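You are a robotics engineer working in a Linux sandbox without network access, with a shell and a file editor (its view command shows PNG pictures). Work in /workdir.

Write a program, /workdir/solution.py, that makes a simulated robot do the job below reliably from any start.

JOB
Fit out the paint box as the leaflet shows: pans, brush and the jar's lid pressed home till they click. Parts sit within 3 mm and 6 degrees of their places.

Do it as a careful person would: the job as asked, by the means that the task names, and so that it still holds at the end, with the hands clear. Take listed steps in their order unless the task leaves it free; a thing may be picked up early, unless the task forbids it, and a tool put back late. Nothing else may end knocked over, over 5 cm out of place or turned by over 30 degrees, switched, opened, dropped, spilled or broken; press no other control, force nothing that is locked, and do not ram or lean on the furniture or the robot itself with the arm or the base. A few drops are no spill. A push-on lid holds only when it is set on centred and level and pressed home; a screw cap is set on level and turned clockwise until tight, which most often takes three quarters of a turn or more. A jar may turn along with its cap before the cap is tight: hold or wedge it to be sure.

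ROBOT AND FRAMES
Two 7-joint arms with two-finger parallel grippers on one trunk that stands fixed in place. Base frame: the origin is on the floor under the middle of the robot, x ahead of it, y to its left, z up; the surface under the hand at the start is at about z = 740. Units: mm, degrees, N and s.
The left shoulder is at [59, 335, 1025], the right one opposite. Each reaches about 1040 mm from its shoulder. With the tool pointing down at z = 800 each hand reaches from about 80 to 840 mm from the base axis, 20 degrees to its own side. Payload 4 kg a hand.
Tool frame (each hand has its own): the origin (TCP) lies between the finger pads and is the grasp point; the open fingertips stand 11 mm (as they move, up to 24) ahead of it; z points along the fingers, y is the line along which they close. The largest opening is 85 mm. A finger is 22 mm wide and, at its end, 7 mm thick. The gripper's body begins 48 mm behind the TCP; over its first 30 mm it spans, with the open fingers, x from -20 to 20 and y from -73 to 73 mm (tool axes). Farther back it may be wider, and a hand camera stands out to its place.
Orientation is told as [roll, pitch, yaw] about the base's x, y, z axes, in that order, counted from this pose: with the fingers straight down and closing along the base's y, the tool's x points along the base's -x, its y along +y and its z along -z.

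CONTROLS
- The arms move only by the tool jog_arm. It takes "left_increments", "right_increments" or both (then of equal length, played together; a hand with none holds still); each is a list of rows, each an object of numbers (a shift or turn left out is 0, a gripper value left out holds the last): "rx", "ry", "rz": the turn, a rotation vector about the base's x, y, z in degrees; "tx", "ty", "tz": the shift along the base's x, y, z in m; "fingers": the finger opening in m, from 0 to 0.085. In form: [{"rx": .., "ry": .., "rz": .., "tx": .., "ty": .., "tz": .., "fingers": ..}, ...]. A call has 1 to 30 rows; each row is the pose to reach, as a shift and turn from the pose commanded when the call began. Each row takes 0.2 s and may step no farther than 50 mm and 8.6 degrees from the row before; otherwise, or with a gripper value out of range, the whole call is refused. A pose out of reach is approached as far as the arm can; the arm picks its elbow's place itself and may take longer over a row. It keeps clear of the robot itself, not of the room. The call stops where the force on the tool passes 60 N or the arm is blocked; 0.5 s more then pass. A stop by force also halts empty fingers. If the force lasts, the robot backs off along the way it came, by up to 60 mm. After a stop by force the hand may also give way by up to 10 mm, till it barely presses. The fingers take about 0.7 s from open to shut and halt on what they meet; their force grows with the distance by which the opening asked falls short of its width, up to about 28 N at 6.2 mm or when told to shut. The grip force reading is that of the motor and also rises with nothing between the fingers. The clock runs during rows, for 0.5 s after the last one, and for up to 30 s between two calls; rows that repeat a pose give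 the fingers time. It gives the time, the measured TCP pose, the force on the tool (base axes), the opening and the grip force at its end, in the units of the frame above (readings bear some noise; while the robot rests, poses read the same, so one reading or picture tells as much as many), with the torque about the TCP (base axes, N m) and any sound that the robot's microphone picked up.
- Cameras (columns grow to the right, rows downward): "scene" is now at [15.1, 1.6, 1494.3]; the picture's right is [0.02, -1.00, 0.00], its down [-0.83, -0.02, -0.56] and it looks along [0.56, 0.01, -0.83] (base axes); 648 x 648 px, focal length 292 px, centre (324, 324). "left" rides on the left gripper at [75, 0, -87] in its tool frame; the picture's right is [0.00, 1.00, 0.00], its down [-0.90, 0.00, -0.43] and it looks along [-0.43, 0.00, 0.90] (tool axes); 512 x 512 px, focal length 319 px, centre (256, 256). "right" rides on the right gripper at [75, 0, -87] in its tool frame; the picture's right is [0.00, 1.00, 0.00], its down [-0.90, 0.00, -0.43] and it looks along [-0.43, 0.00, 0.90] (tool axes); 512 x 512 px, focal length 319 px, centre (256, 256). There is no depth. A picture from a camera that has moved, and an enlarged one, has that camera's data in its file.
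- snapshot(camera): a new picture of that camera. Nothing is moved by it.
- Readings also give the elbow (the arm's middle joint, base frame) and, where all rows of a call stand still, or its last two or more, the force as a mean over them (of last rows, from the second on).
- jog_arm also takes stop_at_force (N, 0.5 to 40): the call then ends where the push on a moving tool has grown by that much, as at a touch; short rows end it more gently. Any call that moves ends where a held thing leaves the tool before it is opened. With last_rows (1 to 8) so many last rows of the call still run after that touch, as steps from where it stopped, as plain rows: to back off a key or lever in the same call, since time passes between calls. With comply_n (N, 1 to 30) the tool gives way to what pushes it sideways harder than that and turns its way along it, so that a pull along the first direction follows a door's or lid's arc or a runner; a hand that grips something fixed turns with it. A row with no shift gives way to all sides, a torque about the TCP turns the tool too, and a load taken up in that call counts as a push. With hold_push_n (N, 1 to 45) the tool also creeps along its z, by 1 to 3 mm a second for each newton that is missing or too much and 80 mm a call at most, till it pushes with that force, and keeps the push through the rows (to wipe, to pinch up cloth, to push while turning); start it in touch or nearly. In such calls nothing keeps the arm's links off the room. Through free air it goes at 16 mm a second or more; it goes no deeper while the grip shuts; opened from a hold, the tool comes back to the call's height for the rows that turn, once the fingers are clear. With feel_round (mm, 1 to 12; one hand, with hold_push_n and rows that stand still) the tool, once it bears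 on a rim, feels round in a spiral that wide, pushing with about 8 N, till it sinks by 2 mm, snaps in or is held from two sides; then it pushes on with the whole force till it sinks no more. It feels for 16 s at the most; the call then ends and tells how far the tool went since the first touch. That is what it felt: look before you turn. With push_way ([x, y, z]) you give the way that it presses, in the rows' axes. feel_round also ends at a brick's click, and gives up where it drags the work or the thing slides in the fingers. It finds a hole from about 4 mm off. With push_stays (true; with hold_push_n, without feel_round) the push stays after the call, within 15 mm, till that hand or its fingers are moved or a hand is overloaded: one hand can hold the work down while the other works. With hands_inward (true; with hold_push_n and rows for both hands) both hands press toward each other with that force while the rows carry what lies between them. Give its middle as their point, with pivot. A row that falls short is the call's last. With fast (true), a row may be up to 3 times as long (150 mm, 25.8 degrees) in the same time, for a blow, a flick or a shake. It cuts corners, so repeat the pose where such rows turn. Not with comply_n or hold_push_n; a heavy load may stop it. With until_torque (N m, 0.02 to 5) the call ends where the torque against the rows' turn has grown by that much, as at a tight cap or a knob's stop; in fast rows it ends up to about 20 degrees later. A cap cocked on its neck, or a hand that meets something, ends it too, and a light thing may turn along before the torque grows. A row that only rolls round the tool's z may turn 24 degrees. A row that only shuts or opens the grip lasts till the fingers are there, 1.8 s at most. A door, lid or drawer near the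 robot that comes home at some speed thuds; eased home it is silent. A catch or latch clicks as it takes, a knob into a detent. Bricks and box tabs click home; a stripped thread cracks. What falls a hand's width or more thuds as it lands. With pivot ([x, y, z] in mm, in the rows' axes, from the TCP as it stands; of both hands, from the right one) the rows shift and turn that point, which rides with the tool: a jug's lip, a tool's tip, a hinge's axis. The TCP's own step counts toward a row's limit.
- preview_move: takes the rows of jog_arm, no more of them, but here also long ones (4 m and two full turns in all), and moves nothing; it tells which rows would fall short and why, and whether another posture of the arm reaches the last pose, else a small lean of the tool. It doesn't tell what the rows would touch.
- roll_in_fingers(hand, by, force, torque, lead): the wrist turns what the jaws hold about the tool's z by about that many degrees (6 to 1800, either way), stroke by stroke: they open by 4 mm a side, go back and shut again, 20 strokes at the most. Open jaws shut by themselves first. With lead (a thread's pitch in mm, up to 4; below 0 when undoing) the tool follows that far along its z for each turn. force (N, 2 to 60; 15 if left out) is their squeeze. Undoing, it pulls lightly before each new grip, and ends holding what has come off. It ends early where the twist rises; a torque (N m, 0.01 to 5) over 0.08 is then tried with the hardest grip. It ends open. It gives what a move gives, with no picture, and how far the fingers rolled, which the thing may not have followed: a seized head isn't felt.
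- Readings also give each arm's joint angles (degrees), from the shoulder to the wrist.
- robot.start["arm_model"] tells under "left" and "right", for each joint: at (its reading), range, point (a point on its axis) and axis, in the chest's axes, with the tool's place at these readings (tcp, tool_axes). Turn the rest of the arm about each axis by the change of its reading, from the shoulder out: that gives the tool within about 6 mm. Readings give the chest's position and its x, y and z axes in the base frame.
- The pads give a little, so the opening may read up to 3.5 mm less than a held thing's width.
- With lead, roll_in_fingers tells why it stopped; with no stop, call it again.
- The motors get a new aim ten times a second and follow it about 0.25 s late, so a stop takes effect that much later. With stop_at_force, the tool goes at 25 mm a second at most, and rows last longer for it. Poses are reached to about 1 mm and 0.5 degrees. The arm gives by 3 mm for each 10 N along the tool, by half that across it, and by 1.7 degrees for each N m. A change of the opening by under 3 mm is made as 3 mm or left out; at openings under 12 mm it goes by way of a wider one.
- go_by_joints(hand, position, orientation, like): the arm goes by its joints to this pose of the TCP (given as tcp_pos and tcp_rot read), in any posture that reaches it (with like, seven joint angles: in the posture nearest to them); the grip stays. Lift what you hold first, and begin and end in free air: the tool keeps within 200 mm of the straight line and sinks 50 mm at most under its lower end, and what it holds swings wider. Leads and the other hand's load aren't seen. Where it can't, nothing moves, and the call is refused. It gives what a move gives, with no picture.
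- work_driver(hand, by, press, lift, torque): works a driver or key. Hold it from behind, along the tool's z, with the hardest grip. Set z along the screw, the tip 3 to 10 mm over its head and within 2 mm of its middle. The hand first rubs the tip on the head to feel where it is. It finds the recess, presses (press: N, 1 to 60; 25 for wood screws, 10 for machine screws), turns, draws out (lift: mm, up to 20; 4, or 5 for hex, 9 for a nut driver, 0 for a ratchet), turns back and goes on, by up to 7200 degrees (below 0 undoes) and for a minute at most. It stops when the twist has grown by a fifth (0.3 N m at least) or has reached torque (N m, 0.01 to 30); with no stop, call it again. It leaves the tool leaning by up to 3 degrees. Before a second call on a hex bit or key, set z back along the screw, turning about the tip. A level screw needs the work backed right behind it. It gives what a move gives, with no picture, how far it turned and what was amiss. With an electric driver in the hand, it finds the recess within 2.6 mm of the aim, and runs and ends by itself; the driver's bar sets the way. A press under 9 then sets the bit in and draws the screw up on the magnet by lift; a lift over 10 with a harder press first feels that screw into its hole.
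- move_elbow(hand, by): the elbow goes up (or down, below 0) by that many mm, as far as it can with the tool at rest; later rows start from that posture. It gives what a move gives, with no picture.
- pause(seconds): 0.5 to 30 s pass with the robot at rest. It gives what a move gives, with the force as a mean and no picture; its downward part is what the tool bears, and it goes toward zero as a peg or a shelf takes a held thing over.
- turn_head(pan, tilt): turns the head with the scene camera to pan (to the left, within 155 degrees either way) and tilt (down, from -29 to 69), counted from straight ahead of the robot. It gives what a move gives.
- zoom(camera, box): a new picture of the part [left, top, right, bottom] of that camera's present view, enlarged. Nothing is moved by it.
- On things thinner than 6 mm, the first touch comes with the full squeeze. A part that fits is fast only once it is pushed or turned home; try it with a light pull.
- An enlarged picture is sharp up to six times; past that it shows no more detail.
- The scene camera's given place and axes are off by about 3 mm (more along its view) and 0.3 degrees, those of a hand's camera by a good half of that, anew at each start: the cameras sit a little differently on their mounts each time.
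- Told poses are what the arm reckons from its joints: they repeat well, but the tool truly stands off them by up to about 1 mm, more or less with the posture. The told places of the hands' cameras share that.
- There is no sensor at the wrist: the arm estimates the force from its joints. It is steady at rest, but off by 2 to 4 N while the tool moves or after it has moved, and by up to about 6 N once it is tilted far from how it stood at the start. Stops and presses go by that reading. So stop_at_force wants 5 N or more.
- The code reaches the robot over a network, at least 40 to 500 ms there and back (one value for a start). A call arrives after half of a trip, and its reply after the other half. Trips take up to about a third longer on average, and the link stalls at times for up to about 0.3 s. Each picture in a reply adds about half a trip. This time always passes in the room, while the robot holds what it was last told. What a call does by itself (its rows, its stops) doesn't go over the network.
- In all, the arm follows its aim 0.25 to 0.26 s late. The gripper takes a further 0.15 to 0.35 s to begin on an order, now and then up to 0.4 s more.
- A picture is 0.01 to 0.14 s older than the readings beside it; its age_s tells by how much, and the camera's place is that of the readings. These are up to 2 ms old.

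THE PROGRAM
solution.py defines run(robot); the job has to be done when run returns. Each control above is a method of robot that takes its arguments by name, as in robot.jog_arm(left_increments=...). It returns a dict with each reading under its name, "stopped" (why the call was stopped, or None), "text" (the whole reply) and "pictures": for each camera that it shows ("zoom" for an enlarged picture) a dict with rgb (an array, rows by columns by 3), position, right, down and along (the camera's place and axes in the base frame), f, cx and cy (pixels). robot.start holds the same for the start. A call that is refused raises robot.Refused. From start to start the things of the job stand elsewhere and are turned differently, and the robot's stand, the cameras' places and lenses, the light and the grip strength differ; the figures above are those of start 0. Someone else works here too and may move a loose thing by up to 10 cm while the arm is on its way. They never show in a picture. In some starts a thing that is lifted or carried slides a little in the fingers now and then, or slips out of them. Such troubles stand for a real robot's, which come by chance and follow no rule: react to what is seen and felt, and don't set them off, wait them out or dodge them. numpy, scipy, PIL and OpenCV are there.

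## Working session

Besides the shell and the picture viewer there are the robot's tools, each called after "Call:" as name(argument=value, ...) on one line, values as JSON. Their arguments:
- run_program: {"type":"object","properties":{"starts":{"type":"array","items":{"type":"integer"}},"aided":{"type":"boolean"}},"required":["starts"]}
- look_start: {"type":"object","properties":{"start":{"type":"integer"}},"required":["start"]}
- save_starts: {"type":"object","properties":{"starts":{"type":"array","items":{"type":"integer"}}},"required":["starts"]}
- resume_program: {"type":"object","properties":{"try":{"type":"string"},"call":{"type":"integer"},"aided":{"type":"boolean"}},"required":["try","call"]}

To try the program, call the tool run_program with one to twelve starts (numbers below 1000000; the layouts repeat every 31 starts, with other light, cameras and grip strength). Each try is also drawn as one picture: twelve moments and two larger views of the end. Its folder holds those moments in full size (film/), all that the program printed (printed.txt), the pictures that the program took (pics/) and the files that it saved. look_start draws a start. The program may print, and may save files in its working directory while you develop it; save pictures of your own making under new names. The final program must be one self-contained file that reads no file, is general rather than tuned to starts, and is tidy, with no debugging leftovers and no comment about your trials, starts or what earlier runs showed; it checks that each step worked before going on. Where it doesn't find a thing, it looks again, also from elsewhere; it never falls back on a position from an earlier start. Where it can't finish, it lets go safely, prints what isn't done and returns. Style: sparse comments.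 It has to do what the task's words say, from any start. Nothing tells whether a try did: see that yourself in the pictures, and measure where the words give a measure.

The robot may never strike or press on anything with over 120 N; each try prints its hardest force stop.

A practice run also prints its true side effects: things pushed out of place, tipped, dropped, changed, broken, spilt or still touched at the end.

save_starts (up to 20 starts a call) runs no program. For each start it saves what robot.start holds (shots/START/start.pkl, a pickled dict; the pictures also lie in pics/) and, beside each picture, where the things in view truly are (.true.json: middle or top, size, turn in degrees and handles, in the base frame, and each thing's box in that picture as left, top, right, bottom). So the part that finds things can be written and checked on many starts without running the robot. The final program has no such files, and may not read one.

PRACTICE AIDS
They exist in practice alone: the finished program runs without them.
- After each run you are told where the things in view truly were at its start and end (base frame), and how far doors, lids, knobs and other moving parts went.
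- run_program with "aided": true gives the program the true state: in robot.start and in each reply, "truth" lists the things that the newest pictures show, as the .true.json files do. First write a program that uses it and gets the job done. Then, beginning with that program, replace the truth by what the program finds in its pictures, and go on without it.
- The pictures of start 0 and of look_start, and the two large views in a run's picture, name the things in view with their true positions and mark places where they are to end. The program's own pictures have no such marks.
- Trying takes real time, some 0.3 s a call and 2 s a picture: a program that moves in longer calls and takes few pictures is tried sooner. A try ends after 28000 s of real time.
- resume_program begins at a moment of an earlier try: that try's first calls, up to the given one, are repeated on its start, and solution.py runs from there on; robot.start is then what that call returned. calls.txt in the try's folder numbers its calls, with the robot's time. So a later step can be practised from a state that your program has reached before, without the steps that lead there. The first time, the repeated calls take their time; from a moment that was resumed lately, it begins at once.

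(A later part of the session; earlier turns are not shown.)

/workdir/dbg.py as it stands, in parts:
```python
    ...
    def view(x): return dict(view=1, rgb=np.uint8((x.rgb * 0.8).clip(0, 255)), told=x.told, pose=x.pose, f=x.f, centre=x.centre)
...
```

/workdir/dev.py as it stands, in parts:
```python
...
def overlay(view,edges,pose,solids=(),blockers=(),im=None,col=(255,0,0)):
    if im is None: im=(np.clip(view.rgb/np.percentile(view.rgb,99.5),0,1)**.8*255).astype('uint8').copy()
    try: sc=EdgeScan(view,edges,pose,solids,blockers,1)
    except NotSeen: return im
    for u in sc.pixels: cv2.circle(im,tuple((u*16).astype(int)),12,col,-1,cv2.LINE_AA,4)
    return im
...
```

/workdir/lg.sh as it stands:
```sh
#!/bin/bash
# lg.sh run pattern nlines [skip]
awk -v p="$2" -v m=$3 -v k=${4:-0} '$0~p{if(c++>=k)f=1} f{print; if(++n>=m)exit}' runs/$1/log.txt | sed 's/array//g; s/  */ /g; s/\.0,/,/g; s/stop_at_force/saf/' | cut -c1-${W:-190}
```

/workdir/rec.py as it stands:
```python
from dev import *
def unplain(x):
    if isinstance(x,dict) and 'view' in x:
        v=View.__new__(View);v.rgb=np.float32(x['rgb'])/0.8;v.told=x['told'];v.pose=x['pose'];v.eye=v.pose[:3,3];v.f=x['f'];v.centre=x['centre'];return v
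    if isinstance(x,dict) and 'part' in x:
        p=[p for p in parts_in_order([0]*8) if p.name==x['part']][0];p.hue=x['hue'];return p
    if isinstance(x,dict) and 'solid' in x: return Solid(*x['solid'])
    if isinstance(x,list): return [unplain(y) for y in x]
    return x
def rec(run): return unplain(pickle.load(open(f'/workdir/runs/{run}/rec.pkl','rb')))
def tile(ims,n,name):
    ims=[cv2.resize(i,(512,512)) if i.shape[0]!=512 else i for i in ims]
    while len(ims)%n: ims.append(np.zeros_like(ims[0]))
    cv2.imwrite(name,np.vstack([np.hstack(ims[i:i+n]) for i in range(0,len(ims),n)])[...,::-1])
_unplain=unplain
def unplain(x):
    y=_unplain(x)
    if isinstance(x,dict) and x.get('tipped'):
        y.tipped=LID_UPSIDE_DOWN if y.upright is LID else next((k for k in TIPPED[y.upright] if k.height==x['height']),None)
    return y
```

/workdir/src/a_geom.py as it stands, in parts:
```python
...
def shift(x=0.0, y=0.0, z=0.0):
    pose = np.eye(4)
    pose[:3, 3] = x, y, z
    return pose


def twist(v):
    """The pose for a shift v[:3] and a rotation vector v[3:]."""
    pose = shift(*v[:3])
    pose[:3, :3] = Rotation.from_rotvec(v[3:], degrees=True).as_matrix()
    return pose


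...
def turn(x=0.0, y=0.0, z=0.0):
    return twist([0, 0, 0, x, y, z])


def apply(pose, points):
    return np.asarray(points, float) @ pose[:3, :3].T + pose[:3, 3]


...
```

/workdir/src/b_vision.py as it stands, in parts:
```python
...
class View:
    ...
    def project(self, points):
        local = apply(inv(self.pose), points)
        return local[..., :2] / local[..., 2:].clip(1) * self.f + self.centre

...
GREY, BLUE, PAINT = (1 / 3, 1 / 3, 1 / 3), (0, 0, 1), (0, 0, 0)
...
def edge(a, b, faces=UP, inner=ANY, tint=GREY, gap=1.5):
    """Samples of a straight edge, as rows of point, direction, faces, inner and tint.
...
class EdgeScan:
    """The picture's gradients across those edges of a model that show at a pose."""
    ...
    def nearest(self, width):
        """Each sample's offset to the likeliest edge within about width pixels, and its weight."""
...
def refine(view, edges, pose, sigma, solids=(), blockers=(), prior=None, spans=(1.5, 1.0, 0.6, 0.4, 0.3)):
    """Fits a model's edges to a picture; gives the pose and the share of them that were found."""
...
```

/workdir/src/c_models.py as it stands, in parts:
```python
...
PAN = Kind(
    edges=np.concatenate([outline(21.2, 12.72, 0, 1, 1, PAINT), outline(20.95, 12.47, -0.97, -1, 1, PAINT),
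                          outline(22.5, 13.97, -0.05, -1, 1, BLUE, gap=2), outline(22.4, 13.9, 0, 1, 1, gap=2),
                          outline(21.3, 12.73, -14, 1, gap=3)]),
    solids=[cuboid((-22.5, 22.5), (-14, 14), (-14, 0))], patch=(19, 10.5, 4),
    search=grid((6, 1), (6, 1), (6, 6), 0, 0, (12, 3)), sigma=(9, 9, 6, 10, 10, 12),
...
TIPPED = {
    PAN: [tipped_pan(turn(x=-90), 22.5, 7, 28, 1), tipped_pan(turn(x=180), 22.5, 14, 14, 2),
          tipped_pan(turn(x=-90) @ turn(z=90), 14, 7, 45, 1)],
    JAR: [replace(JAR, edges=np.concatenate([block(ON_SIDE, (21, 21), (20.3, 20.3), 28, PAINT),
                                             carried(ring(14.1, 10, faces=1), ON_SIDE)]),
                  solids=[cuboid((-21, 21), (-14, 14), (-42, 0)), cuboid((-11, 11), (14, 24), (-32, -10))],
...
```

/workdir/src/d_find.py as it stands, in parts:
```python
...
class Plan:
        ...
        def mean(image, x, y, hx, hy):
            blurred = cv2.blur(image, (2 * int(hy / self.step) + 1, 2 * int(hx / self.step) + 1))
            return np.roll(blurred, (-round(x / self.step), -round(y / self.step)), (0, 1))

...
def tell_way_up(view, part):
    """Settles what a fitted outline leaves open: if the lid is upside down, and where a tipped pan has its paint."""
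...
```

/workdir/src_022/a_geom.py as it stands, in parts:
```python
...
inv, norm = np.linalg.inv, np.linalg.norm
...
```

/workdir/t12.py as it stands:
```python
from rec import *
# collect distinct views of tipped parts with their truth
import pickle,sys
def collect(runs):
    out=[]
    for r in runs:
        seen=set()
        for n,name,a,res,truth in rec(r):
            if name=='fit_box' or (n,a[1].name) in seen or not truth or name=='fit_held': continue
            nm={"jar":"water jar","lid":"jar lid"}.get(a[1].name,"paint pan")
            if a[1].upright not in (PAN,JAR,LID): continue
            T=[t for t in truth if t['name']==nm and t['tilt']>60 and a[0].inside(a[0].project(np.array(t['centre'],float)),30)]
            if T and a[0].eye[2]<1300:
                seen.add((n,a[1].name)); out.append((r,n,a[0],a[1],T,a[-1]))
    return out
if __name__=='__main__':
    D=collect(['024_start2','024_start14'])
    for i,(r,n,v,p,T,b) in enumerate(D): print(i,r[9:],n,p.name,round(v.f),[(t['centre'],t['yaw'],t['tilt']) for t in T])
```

View /workdir/v/a.png

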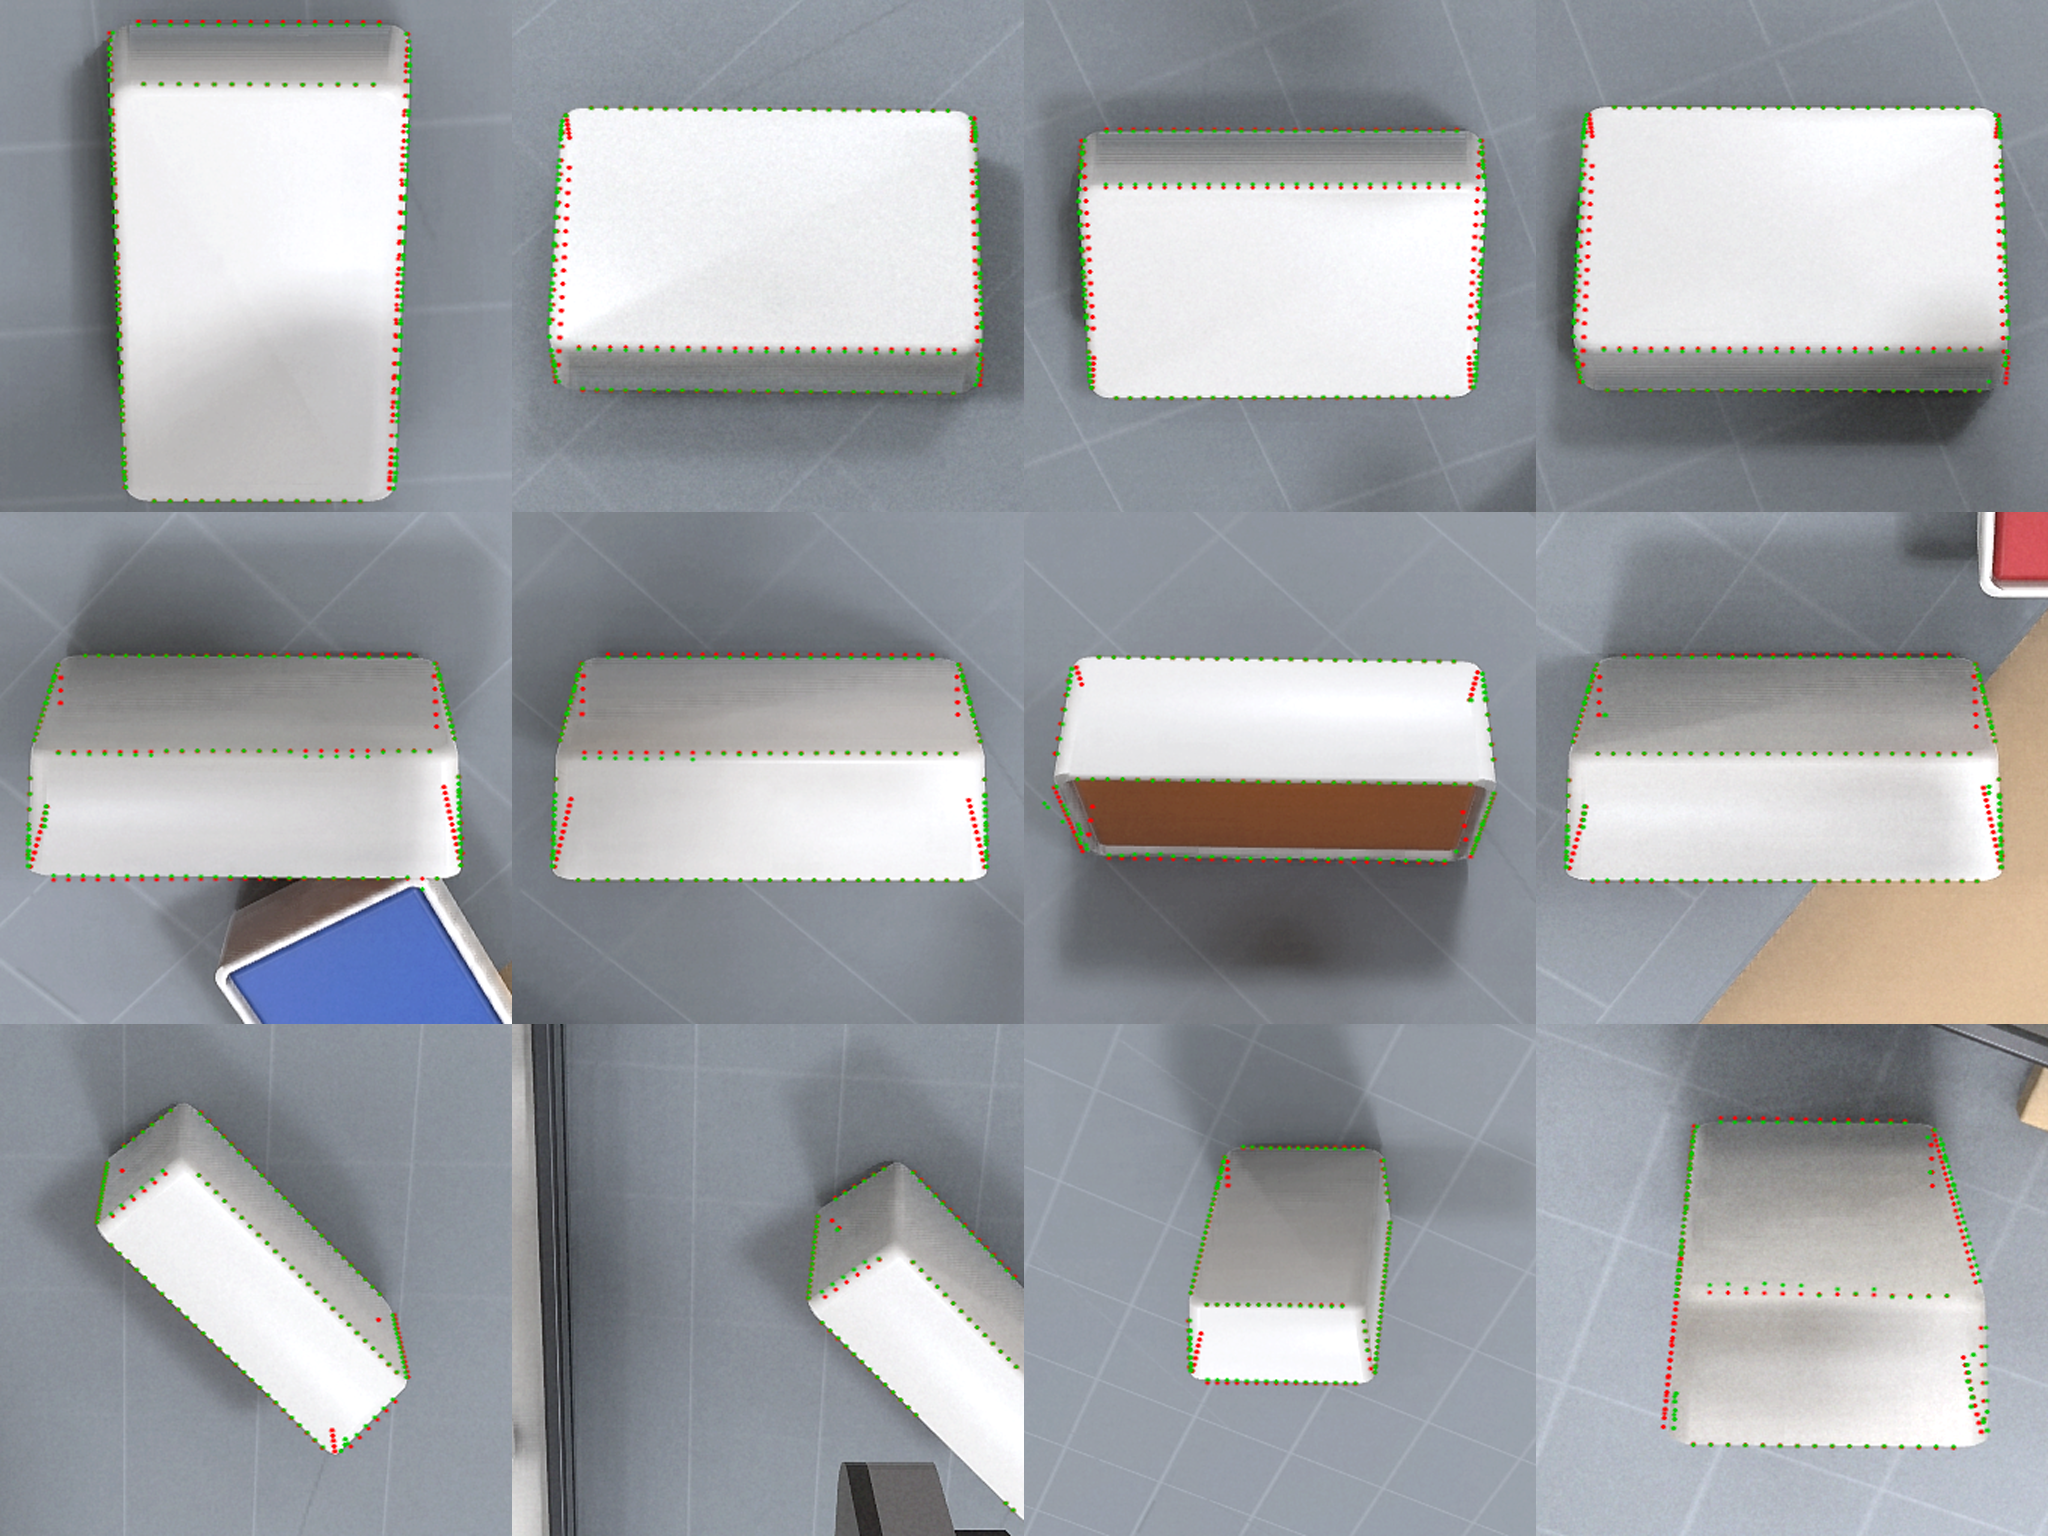

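```bash
cd /workdir && W=170 ./lg.sh 023_start114 "take .'pan 4" 40; cat runs/023_start114/printed.txt | head -30; grep -l "slipped" runs/*/printed.txt | wc -l; grep -h "slipped" runs/0{19,2[0-3]}*/printed.txt | sort | uniq -c
```

```text
take ['pan 4', '']
 #87 t189 l n1 [786.2, 354.2, 813.6] [1.7, 9.1, 169.1] F [1.4, 1.1, 0.3] op 44.1 
 #88 t192 l n9 {'saf': 10} [791.2, 353.5, 778.4] [1.7, 9.1, 169.1] F [1.1, 0.4, -0.5] op 44.1 
 #89 t194 l n1 [791.2, 353.4, 779.2] [1.7, 9.1, 169.1] F [1.4, 0.5, -0.2] op 28.1 
set_down ['left', '']
 #90 t198 l n22 [678.8, 206.4, 819.2] [3.4, 1.5, 98.7] F [1.7, 0.8, 0.9] op 0.0 the held thing left the 
 set_down !! the part slipped out of the fingers
recover []
 #91 t199 l n2 [681.1, 209, 863.2] [3.4, 1.5, 98.8] F [2, 0.5, 0.8] op 0.0 
approach ['pan 4']
 #92 t203 l n14 [677.3, 206.8, 929.6] [0.1, -0.2, -172.1] F [1.5, 0.8, 0.6] op 0.0 
 #93 snapshot {'camera': 'left'} 
 find_part !! pan 4 isn't seen
 #94 t208 l n19 [677.6, 209.4, 1019.1] [-0.4, 0.2, 60.1] F [1.5, 0.4, 0.1] op 0.0 
 #95 snapshot {'camera': 'left'} 
 find_part !! pan 4 isn't seen
survey []
 #96 t213 l n12 [419.2, 499.2, 949.8] [-0.1, 0, 90.2] F [2, 1.2, -0.3] op 85.3 
 #97 zoom {'camera': 'scene', 'box': [304, 239, 503, 438]} 
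 #98 zoom {'camera': 'scene', 'box': [142, 239, 342, 439]} 
 find_part !! pan 4 isn't seen
 find_part !! pan 4 isn't seen
 find_part !! pan 5 isn't seen
 find_part pan 5 [505.56 234.48 758.99 -0.1 -0.08 31.08] s0.52 1.5s
 find_part !! pan 6 isn't seen
 find_part pan 6 [487.11 454.95 758.95 -0.55 0.04 18.14] s0.55 2.3s
 find_part !! pan 7 isn't seen
 find_part pan 7 [772.33 438.85 759.05 -0.26 -0.24 145.04] s0.59 1.8s
 find_part !! pan 8 isn't seen
 find_part pan 8 [544.18 368.12 758.97 -0.08 0.06 -5.91] s0.47 1.9s
 find_part brush [ 543.68 -201.41 755.17 -0.27 -0.01 -0.23] s0.28 3.0s
 find_part !! brush isn't seen
 find_part mixing dish [ 804.19 -249.64 761.31 0.01 0.3 167.4 ] s0.19 2.7s
 find_part !! mixing dish isn't seen
 find_part jar [ 620.11 -119.48 773.11 0.29 0.22 78.78] s0.26 1.5s
 find_part !! jar isn't seen
 find_part lid [ 649.93 -302.84 757.82 -0.19 -0.38 0. ] s0.48 1.7s
 find_part !! lid isn't seen
 #99 t244 l n13 [480.3, 80, 965.2] [0.5, -0.1, 99.9] F [1, 1, -1.6] op 85.3 
 #100 snapshot {'camera': 'left'} 
pan 1: pan 1 isn't between the fingers as it should be
pan 4: the part slipped out of the fingers
pan 4: pan 4 isn't found
pan 4: pan 4 isn't found
pan 4: pan 4 isn't found
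pan 4: pan 4 isn't found
pan 4: pan 4 isn't found
pan 4 can't be fitted
pan 4: pan 4 isn't found
pan 4: pan 4 isn't found
pan 4: pan 4 isn't found
pan 4: pan 4 isn't found
pan 4: pan 4 isn't found
pan 4: pan 4 isn't found
pan 4 can't be fitted
pan 4: pan 4 isn't found
pan 4: pan 4 isn't found
pan 4: pan 4 isn't found
pan 4: pan 4 isn't found
pan 4: pan 4 isn't found
pan 4: pan 4 isn't found
pan 4 can't be fitted
Not done: pan 4, pan 5, pan 6, pan 7, pan 8, brush, mixing dish, jar, lid
calls 574 t 1534.2
17
      1 lid: the part slipped out of the fingers
      3 mixing dish: the part slipped out of the fingers
      2 pan 1: the part slipped out of the fingers
      2 pan 4: the part slipped out of the fingers
      2 pan 5: the part slipped out of the fingers
      2 pan 7: the part slipped out of the fingers
      3 pan 8: the part slipped out of the fingers
```

```bash
cd /workdir && cat drop.py; cat dr.sh; for r in runs/0{12,19,2[0-3]}*; do if grep -q "slipped" $r/printed.txt; then echo $r $(grep -c DROP $r/log.txt) $(grep slipped $r/printed.txt | cut -d: -f1 | tr '\n' ','); fi; done
```

```text
# ---- practice only: let each part fall once on its way over the box
import random as _rd
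_dropped = set(); _insert = Job.insert; _jog = Arm.jog; _want = [None]
def _dinsert(self, arm, part):
    _want[0] = part if part.name not in _dropped and DROP(part) else None
    try: return _insert(self, arm, part)
    finally: _want[0] = None
def _djog(self, poses, opening=None, **o):
    part, J = _want[0], _J[0] if _J else None
    if part is not None and self.held is part and not o:
        loc = [apply(inv(J.box), (p @ self.load)[:3, 3]) for p in poses]
        over = [i for i, q in enumerate(loc) if abs(q[0]) < 88 and abs(q[1]) < 150]
        if over:
            k = _rd.Random(hash((tuple(np.round(self.camera.whole.eye, 1)), len(_dropped)))).choice(over)
            _dropped.add(part.name); _want[0] = None
            start, rows = self.pose, []
            for i, pose in enumerate(poses[:k + 2]):
                step = np.r_[(pose - start)[:3, 3] / 1000, untwist(pose @ inv(start))[3:]]
                rows.append(dict(zip(("tx", "ty", "tz", "rx", "ry", "rz"), step.tolist())))
                if i >= k: rows[-1]["fingers"] = (self.reading("opening") + 14) / 1000
            _log("DROP", part.name, loc[k])
            self.link.call("jog_arm", **{f"{self.side}_increments": rows})
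            self.held.pose, self.held = self.pose @ self.load, None
            raise Trouble("test drop")
    return _jog(self, poses, opening, **o)
Job.insert, Arm.jog = _dinsert, _djog
DROP = lambda part: part.kind is not PAN
_fit_in = Job.fit_in; _gave = set()
def _dfit(self, part):
    if part.name in _gave: return
    try: _fit_in(self, part)
    except Trouble as e: print("GAVE UP", e); _log("GAVE UP", part.name); _gave.add(part.name)
Job.fit_in = _dfit
#!/bin/bash
for r in "$@"; do echo == $r; awk '/^DROP/{printf "\n%s | ", $0; f=1} f==1&&/fit_closely/{printf "%s", $0; f=2} f==2&&/  plan/{printf " | %s", $0; f=0}' runs/$r/log.txt | sed 's/  */ /g; s/\.0,/,/g; s/fit_closely [a-z]* [0-9a-z]*//; s/\[ /[/g; s/tcp \[[^]]*\]//; s/DROP //' | sed -E 's/([0-9]\.[0-9])[0-9]/\1/g' | cut -c1-175; done
runs/019_start10 0 pan 5,pan 7,pan 8,
runs/019_start16 0 pan 7,
runs/019_start8 0 pan 8,
runs/021_start58 4 pan 4,mixing dish,
runs/021_start60 4 pan 5,
runs/022_start101 mixing dish,
runs/022_start105 pan 1,
runs/022_start122 mixing dish,
runs/023_start106 0 pan 8,
runs/023_start111 0 pan 1,
runs/023_start114 0 pan 4,
runs/023_start119 0 lid,grep: runs/022_start101/log.txt: No such file or directory
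grep: runs/022_start105/log.txt: No such file or directory
grep: runs/022_start122/log.txt: No such file or directory
```

```bash
cd /workdir && export OMP_NUM_THREADS=1 && cat > t13.py <<'E'
from t12 import *
D=collect(['024_start2','024_start14'])
def corners(p):
    tx,ty,fx,fy,r,rb,z0,z1=p
    out=[]
    for hx,hy,z in ((tx,ty,z0),(fx,fy,z1+rb),(fx-rb*.3,fy-rb*.3,z1+.3*rb),(fx-rb,fy-rb,z1)):
        for a in range(0,360,90):
            sx,sy=np.sign(math.cos(math.radians(a+45))),np.sign(math.sin(math.radians(a+45)))
            for b in (0,30,60,90):
                out.append((sx*(hx-r)+r*math.cos(math.radians(a+b)),sy*(hy-r)+r*math.sin(math.radians(a+b)),z))
    return np.array(out)
def sil(view,pose,c,tint,signed):
    hull=c[cv2.convexHull(np.float32(view.project(apply(pose,c))),returnPoints=False).ravel()]
    eye=apply(inv(pose),view.eye)
    return np.concatenate([edge(a+(b-a)*.08,b-(b-a)*.08,eye,signed*(c.mean(0)-a),tint) for a,b in zip(hull,np.roll(hull,1,0)) if norm(b-a)>5])
ROT={28:turn(x=-90),14:turn(x=180),44:turn(x=-90)@turn(z=90)}
P0=np.array([22.5,14,21.9,13.4,2,.6,0,-14])
obs=[]
for i in (1,3,32,33,34,6,22,23,38,42,46,47,48,50,52,55,60,26,65):
    r,n,v,p,T,b=D[i];t=T[0];h=round(2*(t['centre'][2]-746));H=45 if h==44 else h
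    M=shift(z=-H/2)@ROT[h]@shift(z=7);fits=[]
    for a in (0,180):
        pose=shift(*t['centre'][:2],746+H)@turn(z=t['yaw']+a+90*(h!=44))
        fits.append(refine(v,sil(v,pose,apply(M,corners(P0)),GREY,0),pose,(3,3,.01,.01,.01,3),(),b))
    pose,q=max(fits,key=lambda f:f[1]);print(i,h,[round(float(f[1]),2) for f in fits])
    sc=EdgeScan(v,sil(v,pose,apply(M,corners(P0)),GREY,0),pose,(),b,3);off,w=sc.nearest(.6*sc.scale)
    obs.append((v,pose,M,(sc.pixels+sc.normal*off[:,None])[w>.7],sc.scale))
def res(x):
    out=[]
    for k,(v,pose,M,u,s) in enumerate(obs):
        d=x[8+3*k:11+3*k]
        hull=cv2.convexHull(np.float32(px:=v.project(apply(pose@twist([d[0],d[1],0,0,0,d[2]])@M,corners(x[:8])))),returnPoints=False).ravel()
        A=px[hull];T=np.roll(A,1,0)-A;N=T[:,::-1]*(1,-1)/norm(T,axis=1,keepdims=True);N*=np.sign(((A-A.mean(0))*N).sum(1))[:,None]
        out.append((((u[:,None]-A)*N).sum(2)).max(1)/s)
    return np.concatenate(out+[(x[:8]-P0)*.1])
s=least_squares(res,np.r_[P0,np.zeros(3*len(obs))],loss='cauchy',f_scale=.15,max_nfev=30)
print(s.x[:8],np.percentile(abs(s.fun),[50,80,95]))
E
python3 t13.py
```

```text
1 14 [0.54, 0.54]
3 14 [0.44, 0.44]
32 14 [0.44, 0.44]
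33 14 [0.72, 0.72]
34 14 [0.59, 0.59]
6 28 [0.47, 0.56]
22 28 [0.54, 0.59]
23 28 [0.75, 0.57]
38 28 [0.69, 0.64]
42 28 [0.74, 0.59]
46 28 [0.52, 0.65]
47 28 [0.85, 0.88]
48 28 [0.87, 0.89]
50 28 [0.51, 0.65]
52 28 [0.51, 0.5]
55 28 [0.58, 0.65]
60 28 [0.53, 0.67]
26 44 [0.8, 0.77]
65 44 [0.63, 0.56]
[ 21.6   13.84  21.57  13.05  -0.     0.31   0.14 -13.73] [0.04 0.14 0.54]
```

```bash
cd /workdir && export OMP_NUM_THREADS=1 && cat > t14.py <<'E'
from t12 import *
D=collect(['024_start2','024_start14'])
ims=[]
for i in (23,47,32,22):
    r,n,v,p,T,b=D[i]
    c=v.project(np.array(T[0]['centre'],float)).astype(int).clip(170,341)
    im=(np.clip(v.rgb/np.percentile(v.rgb,99.9),0,1)*255).astype('uint8')
    ims.append(cv2.resize(im[c[1]-130:c[1]+130,c[0]-170:c[0]+170],(1020,780),interpolation=cv2.INTER_CUBIC))
cv2.imwrite('v/a.png',np.vstack([np.hstack(ims[:2]),np.hstack(ims[2:])])[...,::-1])
E
python3 t14.py
```

```text
(no output)
```

View /workdir/v/a.png

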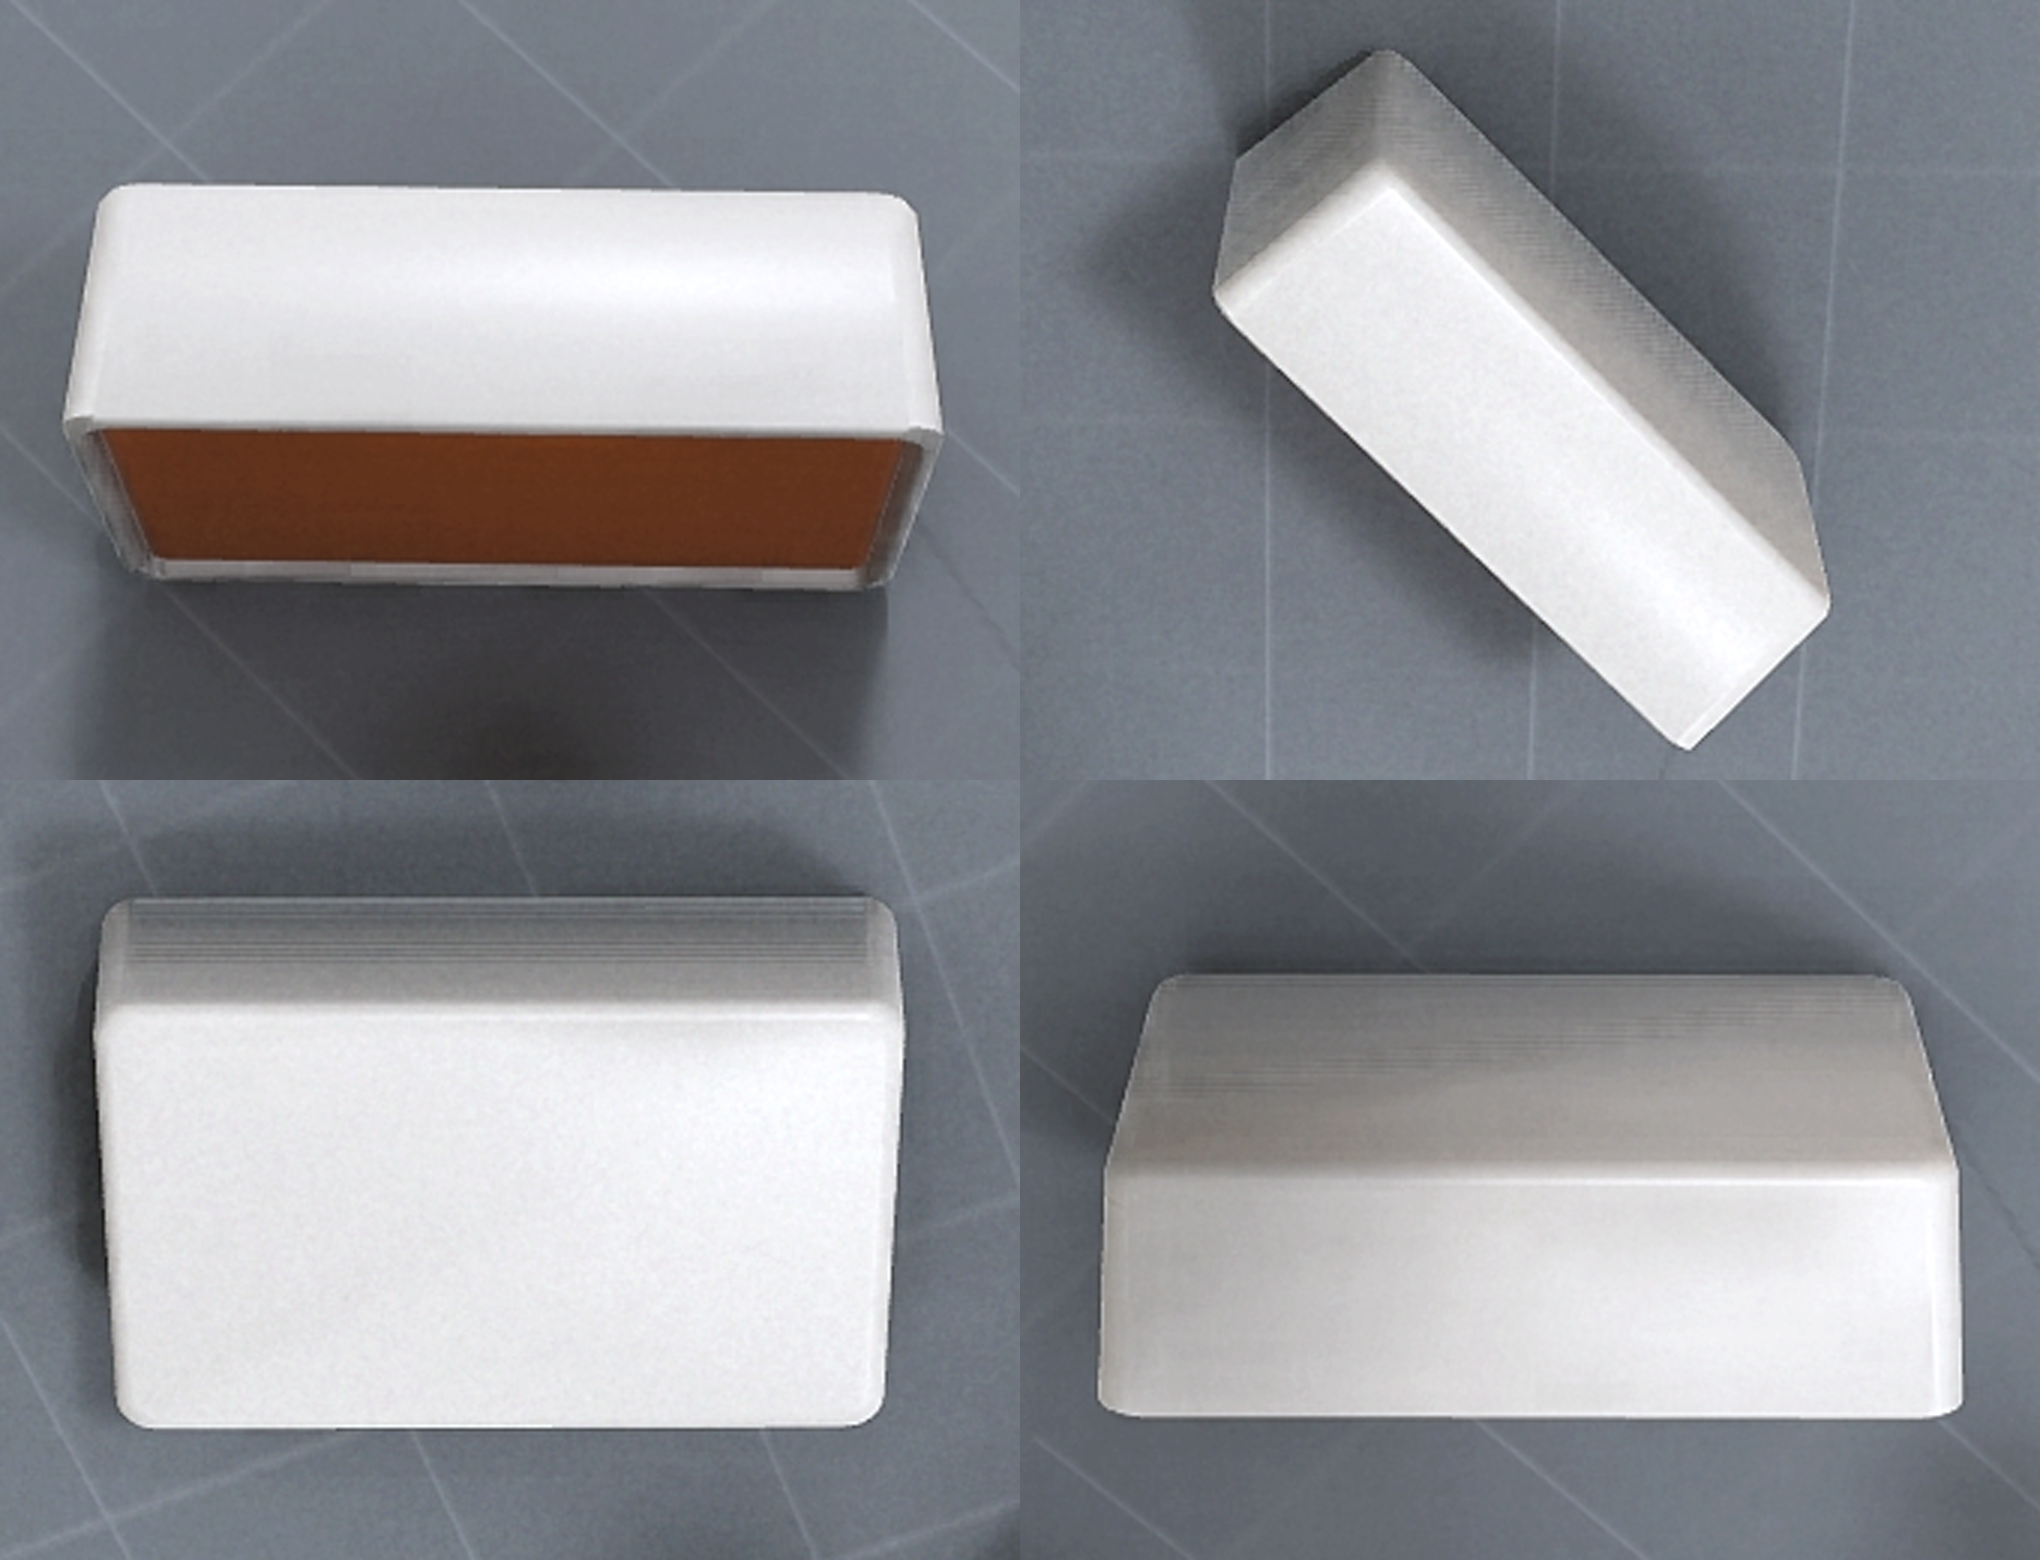

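```bash
cd /workdir && export OMP_NUM_THREADS=1 && python3 - <<'E'
s=open('t13.py').read()
i=s.index("obs=[]")
s=s[:i]+'''
P0=np.array([22.4,14,21.9,13.3,2,.9,0,-14])
poses={}
for it in range(3):
  obs=[];qs=[]
  for i in (1,3,32,33,34,6,22,23,38,42,46,47,48,50,52,55,60):
    r,n,v,p,T,b=D[i];t=T[0];h=round(2*(t['centre'][2]-746));H=45 if h==44 else h
    M=shift(z=-H/2)@ROT[h]@shift(z=7)
    pose=shift(*t['centre'][:2],746+H)@turn(z=t['yaw']+90*(h!=44))
    if h==28:
        p.tipped=TIPPED[PAN][0];p.pose=pose;tell_way_up(v,p);pose=p.pose
    pose,q=refine(v,sil(v,pose,apply(M,corners(P0)),GREY,0),pose,(3,3,.3,.2,.2,3),(),b);qs.append(q)
    sc=EdgeScan(v,sil(v,pose,apply(M,corners(P0)),GREY,0),pose,(),b,3);off,w=sc.nearest(.5*sc.scale)
    obs.append((v,pose,M,(sc.pixels+sc.normal*off[:,None])[w>.7],sc.scale))
  print(np.array(qs))
  def res(x):
    out=[]
    for k,(v,pose,M,u,s) in enumerate(obs):
        d=x[8+4*k:12+4*k]
        hull=cv2.convexHull(np.float32(px:=v.project(apply(pose@twist([d[0],d[1],d[3],0,0,d[2]])@M,corners(x[:8])))),returnPoints=False).ravel()
        A=px[hull];T=np.roll(A,1,0)-A;N=T[:,::-1]*(1,-1)/norm(T,axis=1,keepdims=True);N*=np.sign(((A-A.mean(0))*N).sum(1))[:,None]
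        out.append((((u[:,None]-A)*N).sum(2)).max(1)/s)
    return np.concatenate(out+[(x[:8]-P0)*(.1,.1,.1,.1,3,1,9,.1),(x[11::4]+[o[1][2,3]-746+2*o[2][2,3] - (14 if 0 else 0) for o in obs]*np.zeros(1))*.5])
  s=least_squares(res,np.r_[P0,np.zeros(4*len(obs))],loss='soft_l1',f_scale=.15,max_nfev=20)
  print(s.x[:8],np.percentile(abs(s.fun),[50,80,95]),s.x[11::4]);P0=s.x[:8]
ims=[]
for v,pose,M,u,s in obs[:12]:
    im=overlay(v,sil(v,pose,apply(M,corners(P0)),GREY,0),pose)
    for a in u: cv2.circle(im,tuple((a*16).astype(int)),12,(0,200,0),-1,cv2.LINE_AA,4)
    c=u.mean(0).astype(int).clip(170,341)
    ims.append(cv2.resize(im[c[1]-170:c[1]+170,c[0]-170:c[0]+170],(512,512),interpolation=cv2.INTER_CUBIC))
tile(ims,4,'v/a.png')
'''
open('t13.py','w').write(s)
E
python3 t13.py
```

```text
[0.92 0.77 0.79 0.73 0.83 0.82 0.9  0.87 0.97 0.91 0.88 0.97 0.98 0.86 0.82 0.9  0.88]
[ 22.55  14.1   21.7   13.14   1.76   1.06   0.   -13.95] [0.02 0.04 0.11] [ 0.29  0.01 -0.01 -0.33 -0.02 -0.09  0.24 -0.27  0.42  0.27  0.13 -0.2  -0.05  0.07 -0.9   0.25  0.13]
[1.   1.   1.   0.93 0.99 1.   1.   0.96 1.   1.   1.   0.99 1.   1.   0.89 1.   1.  ]
[ 22.52  14.08  21.68  13.12   1.72   1.07   0.   -13.92] [0.02 0.04 0.08] [ 0.08 -0.    0.02 -0.16  0.02 -0.01  0.11 -0.04  0.1   0.1   0.08 -0.07 -0.    0.06 -0.62  0.12  0.08]
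[1.   1.   1.   0.96 0.99 1.   1.   0.97 1.   1.   1.   1.   1.   1.   0.86 1.   1.  ]
[ 22.5   14.06  21.66  13.11   1.69   1.05   0.   -13.88] [0.02 0.04 0.08] [ 0.07 -0.01  0.02 -0.09  0.01 -0.03  0.08 -0.04  0.09  0.07  0.06 -0.02  0.03  0.04 -0.51  0.09  0.06]
```

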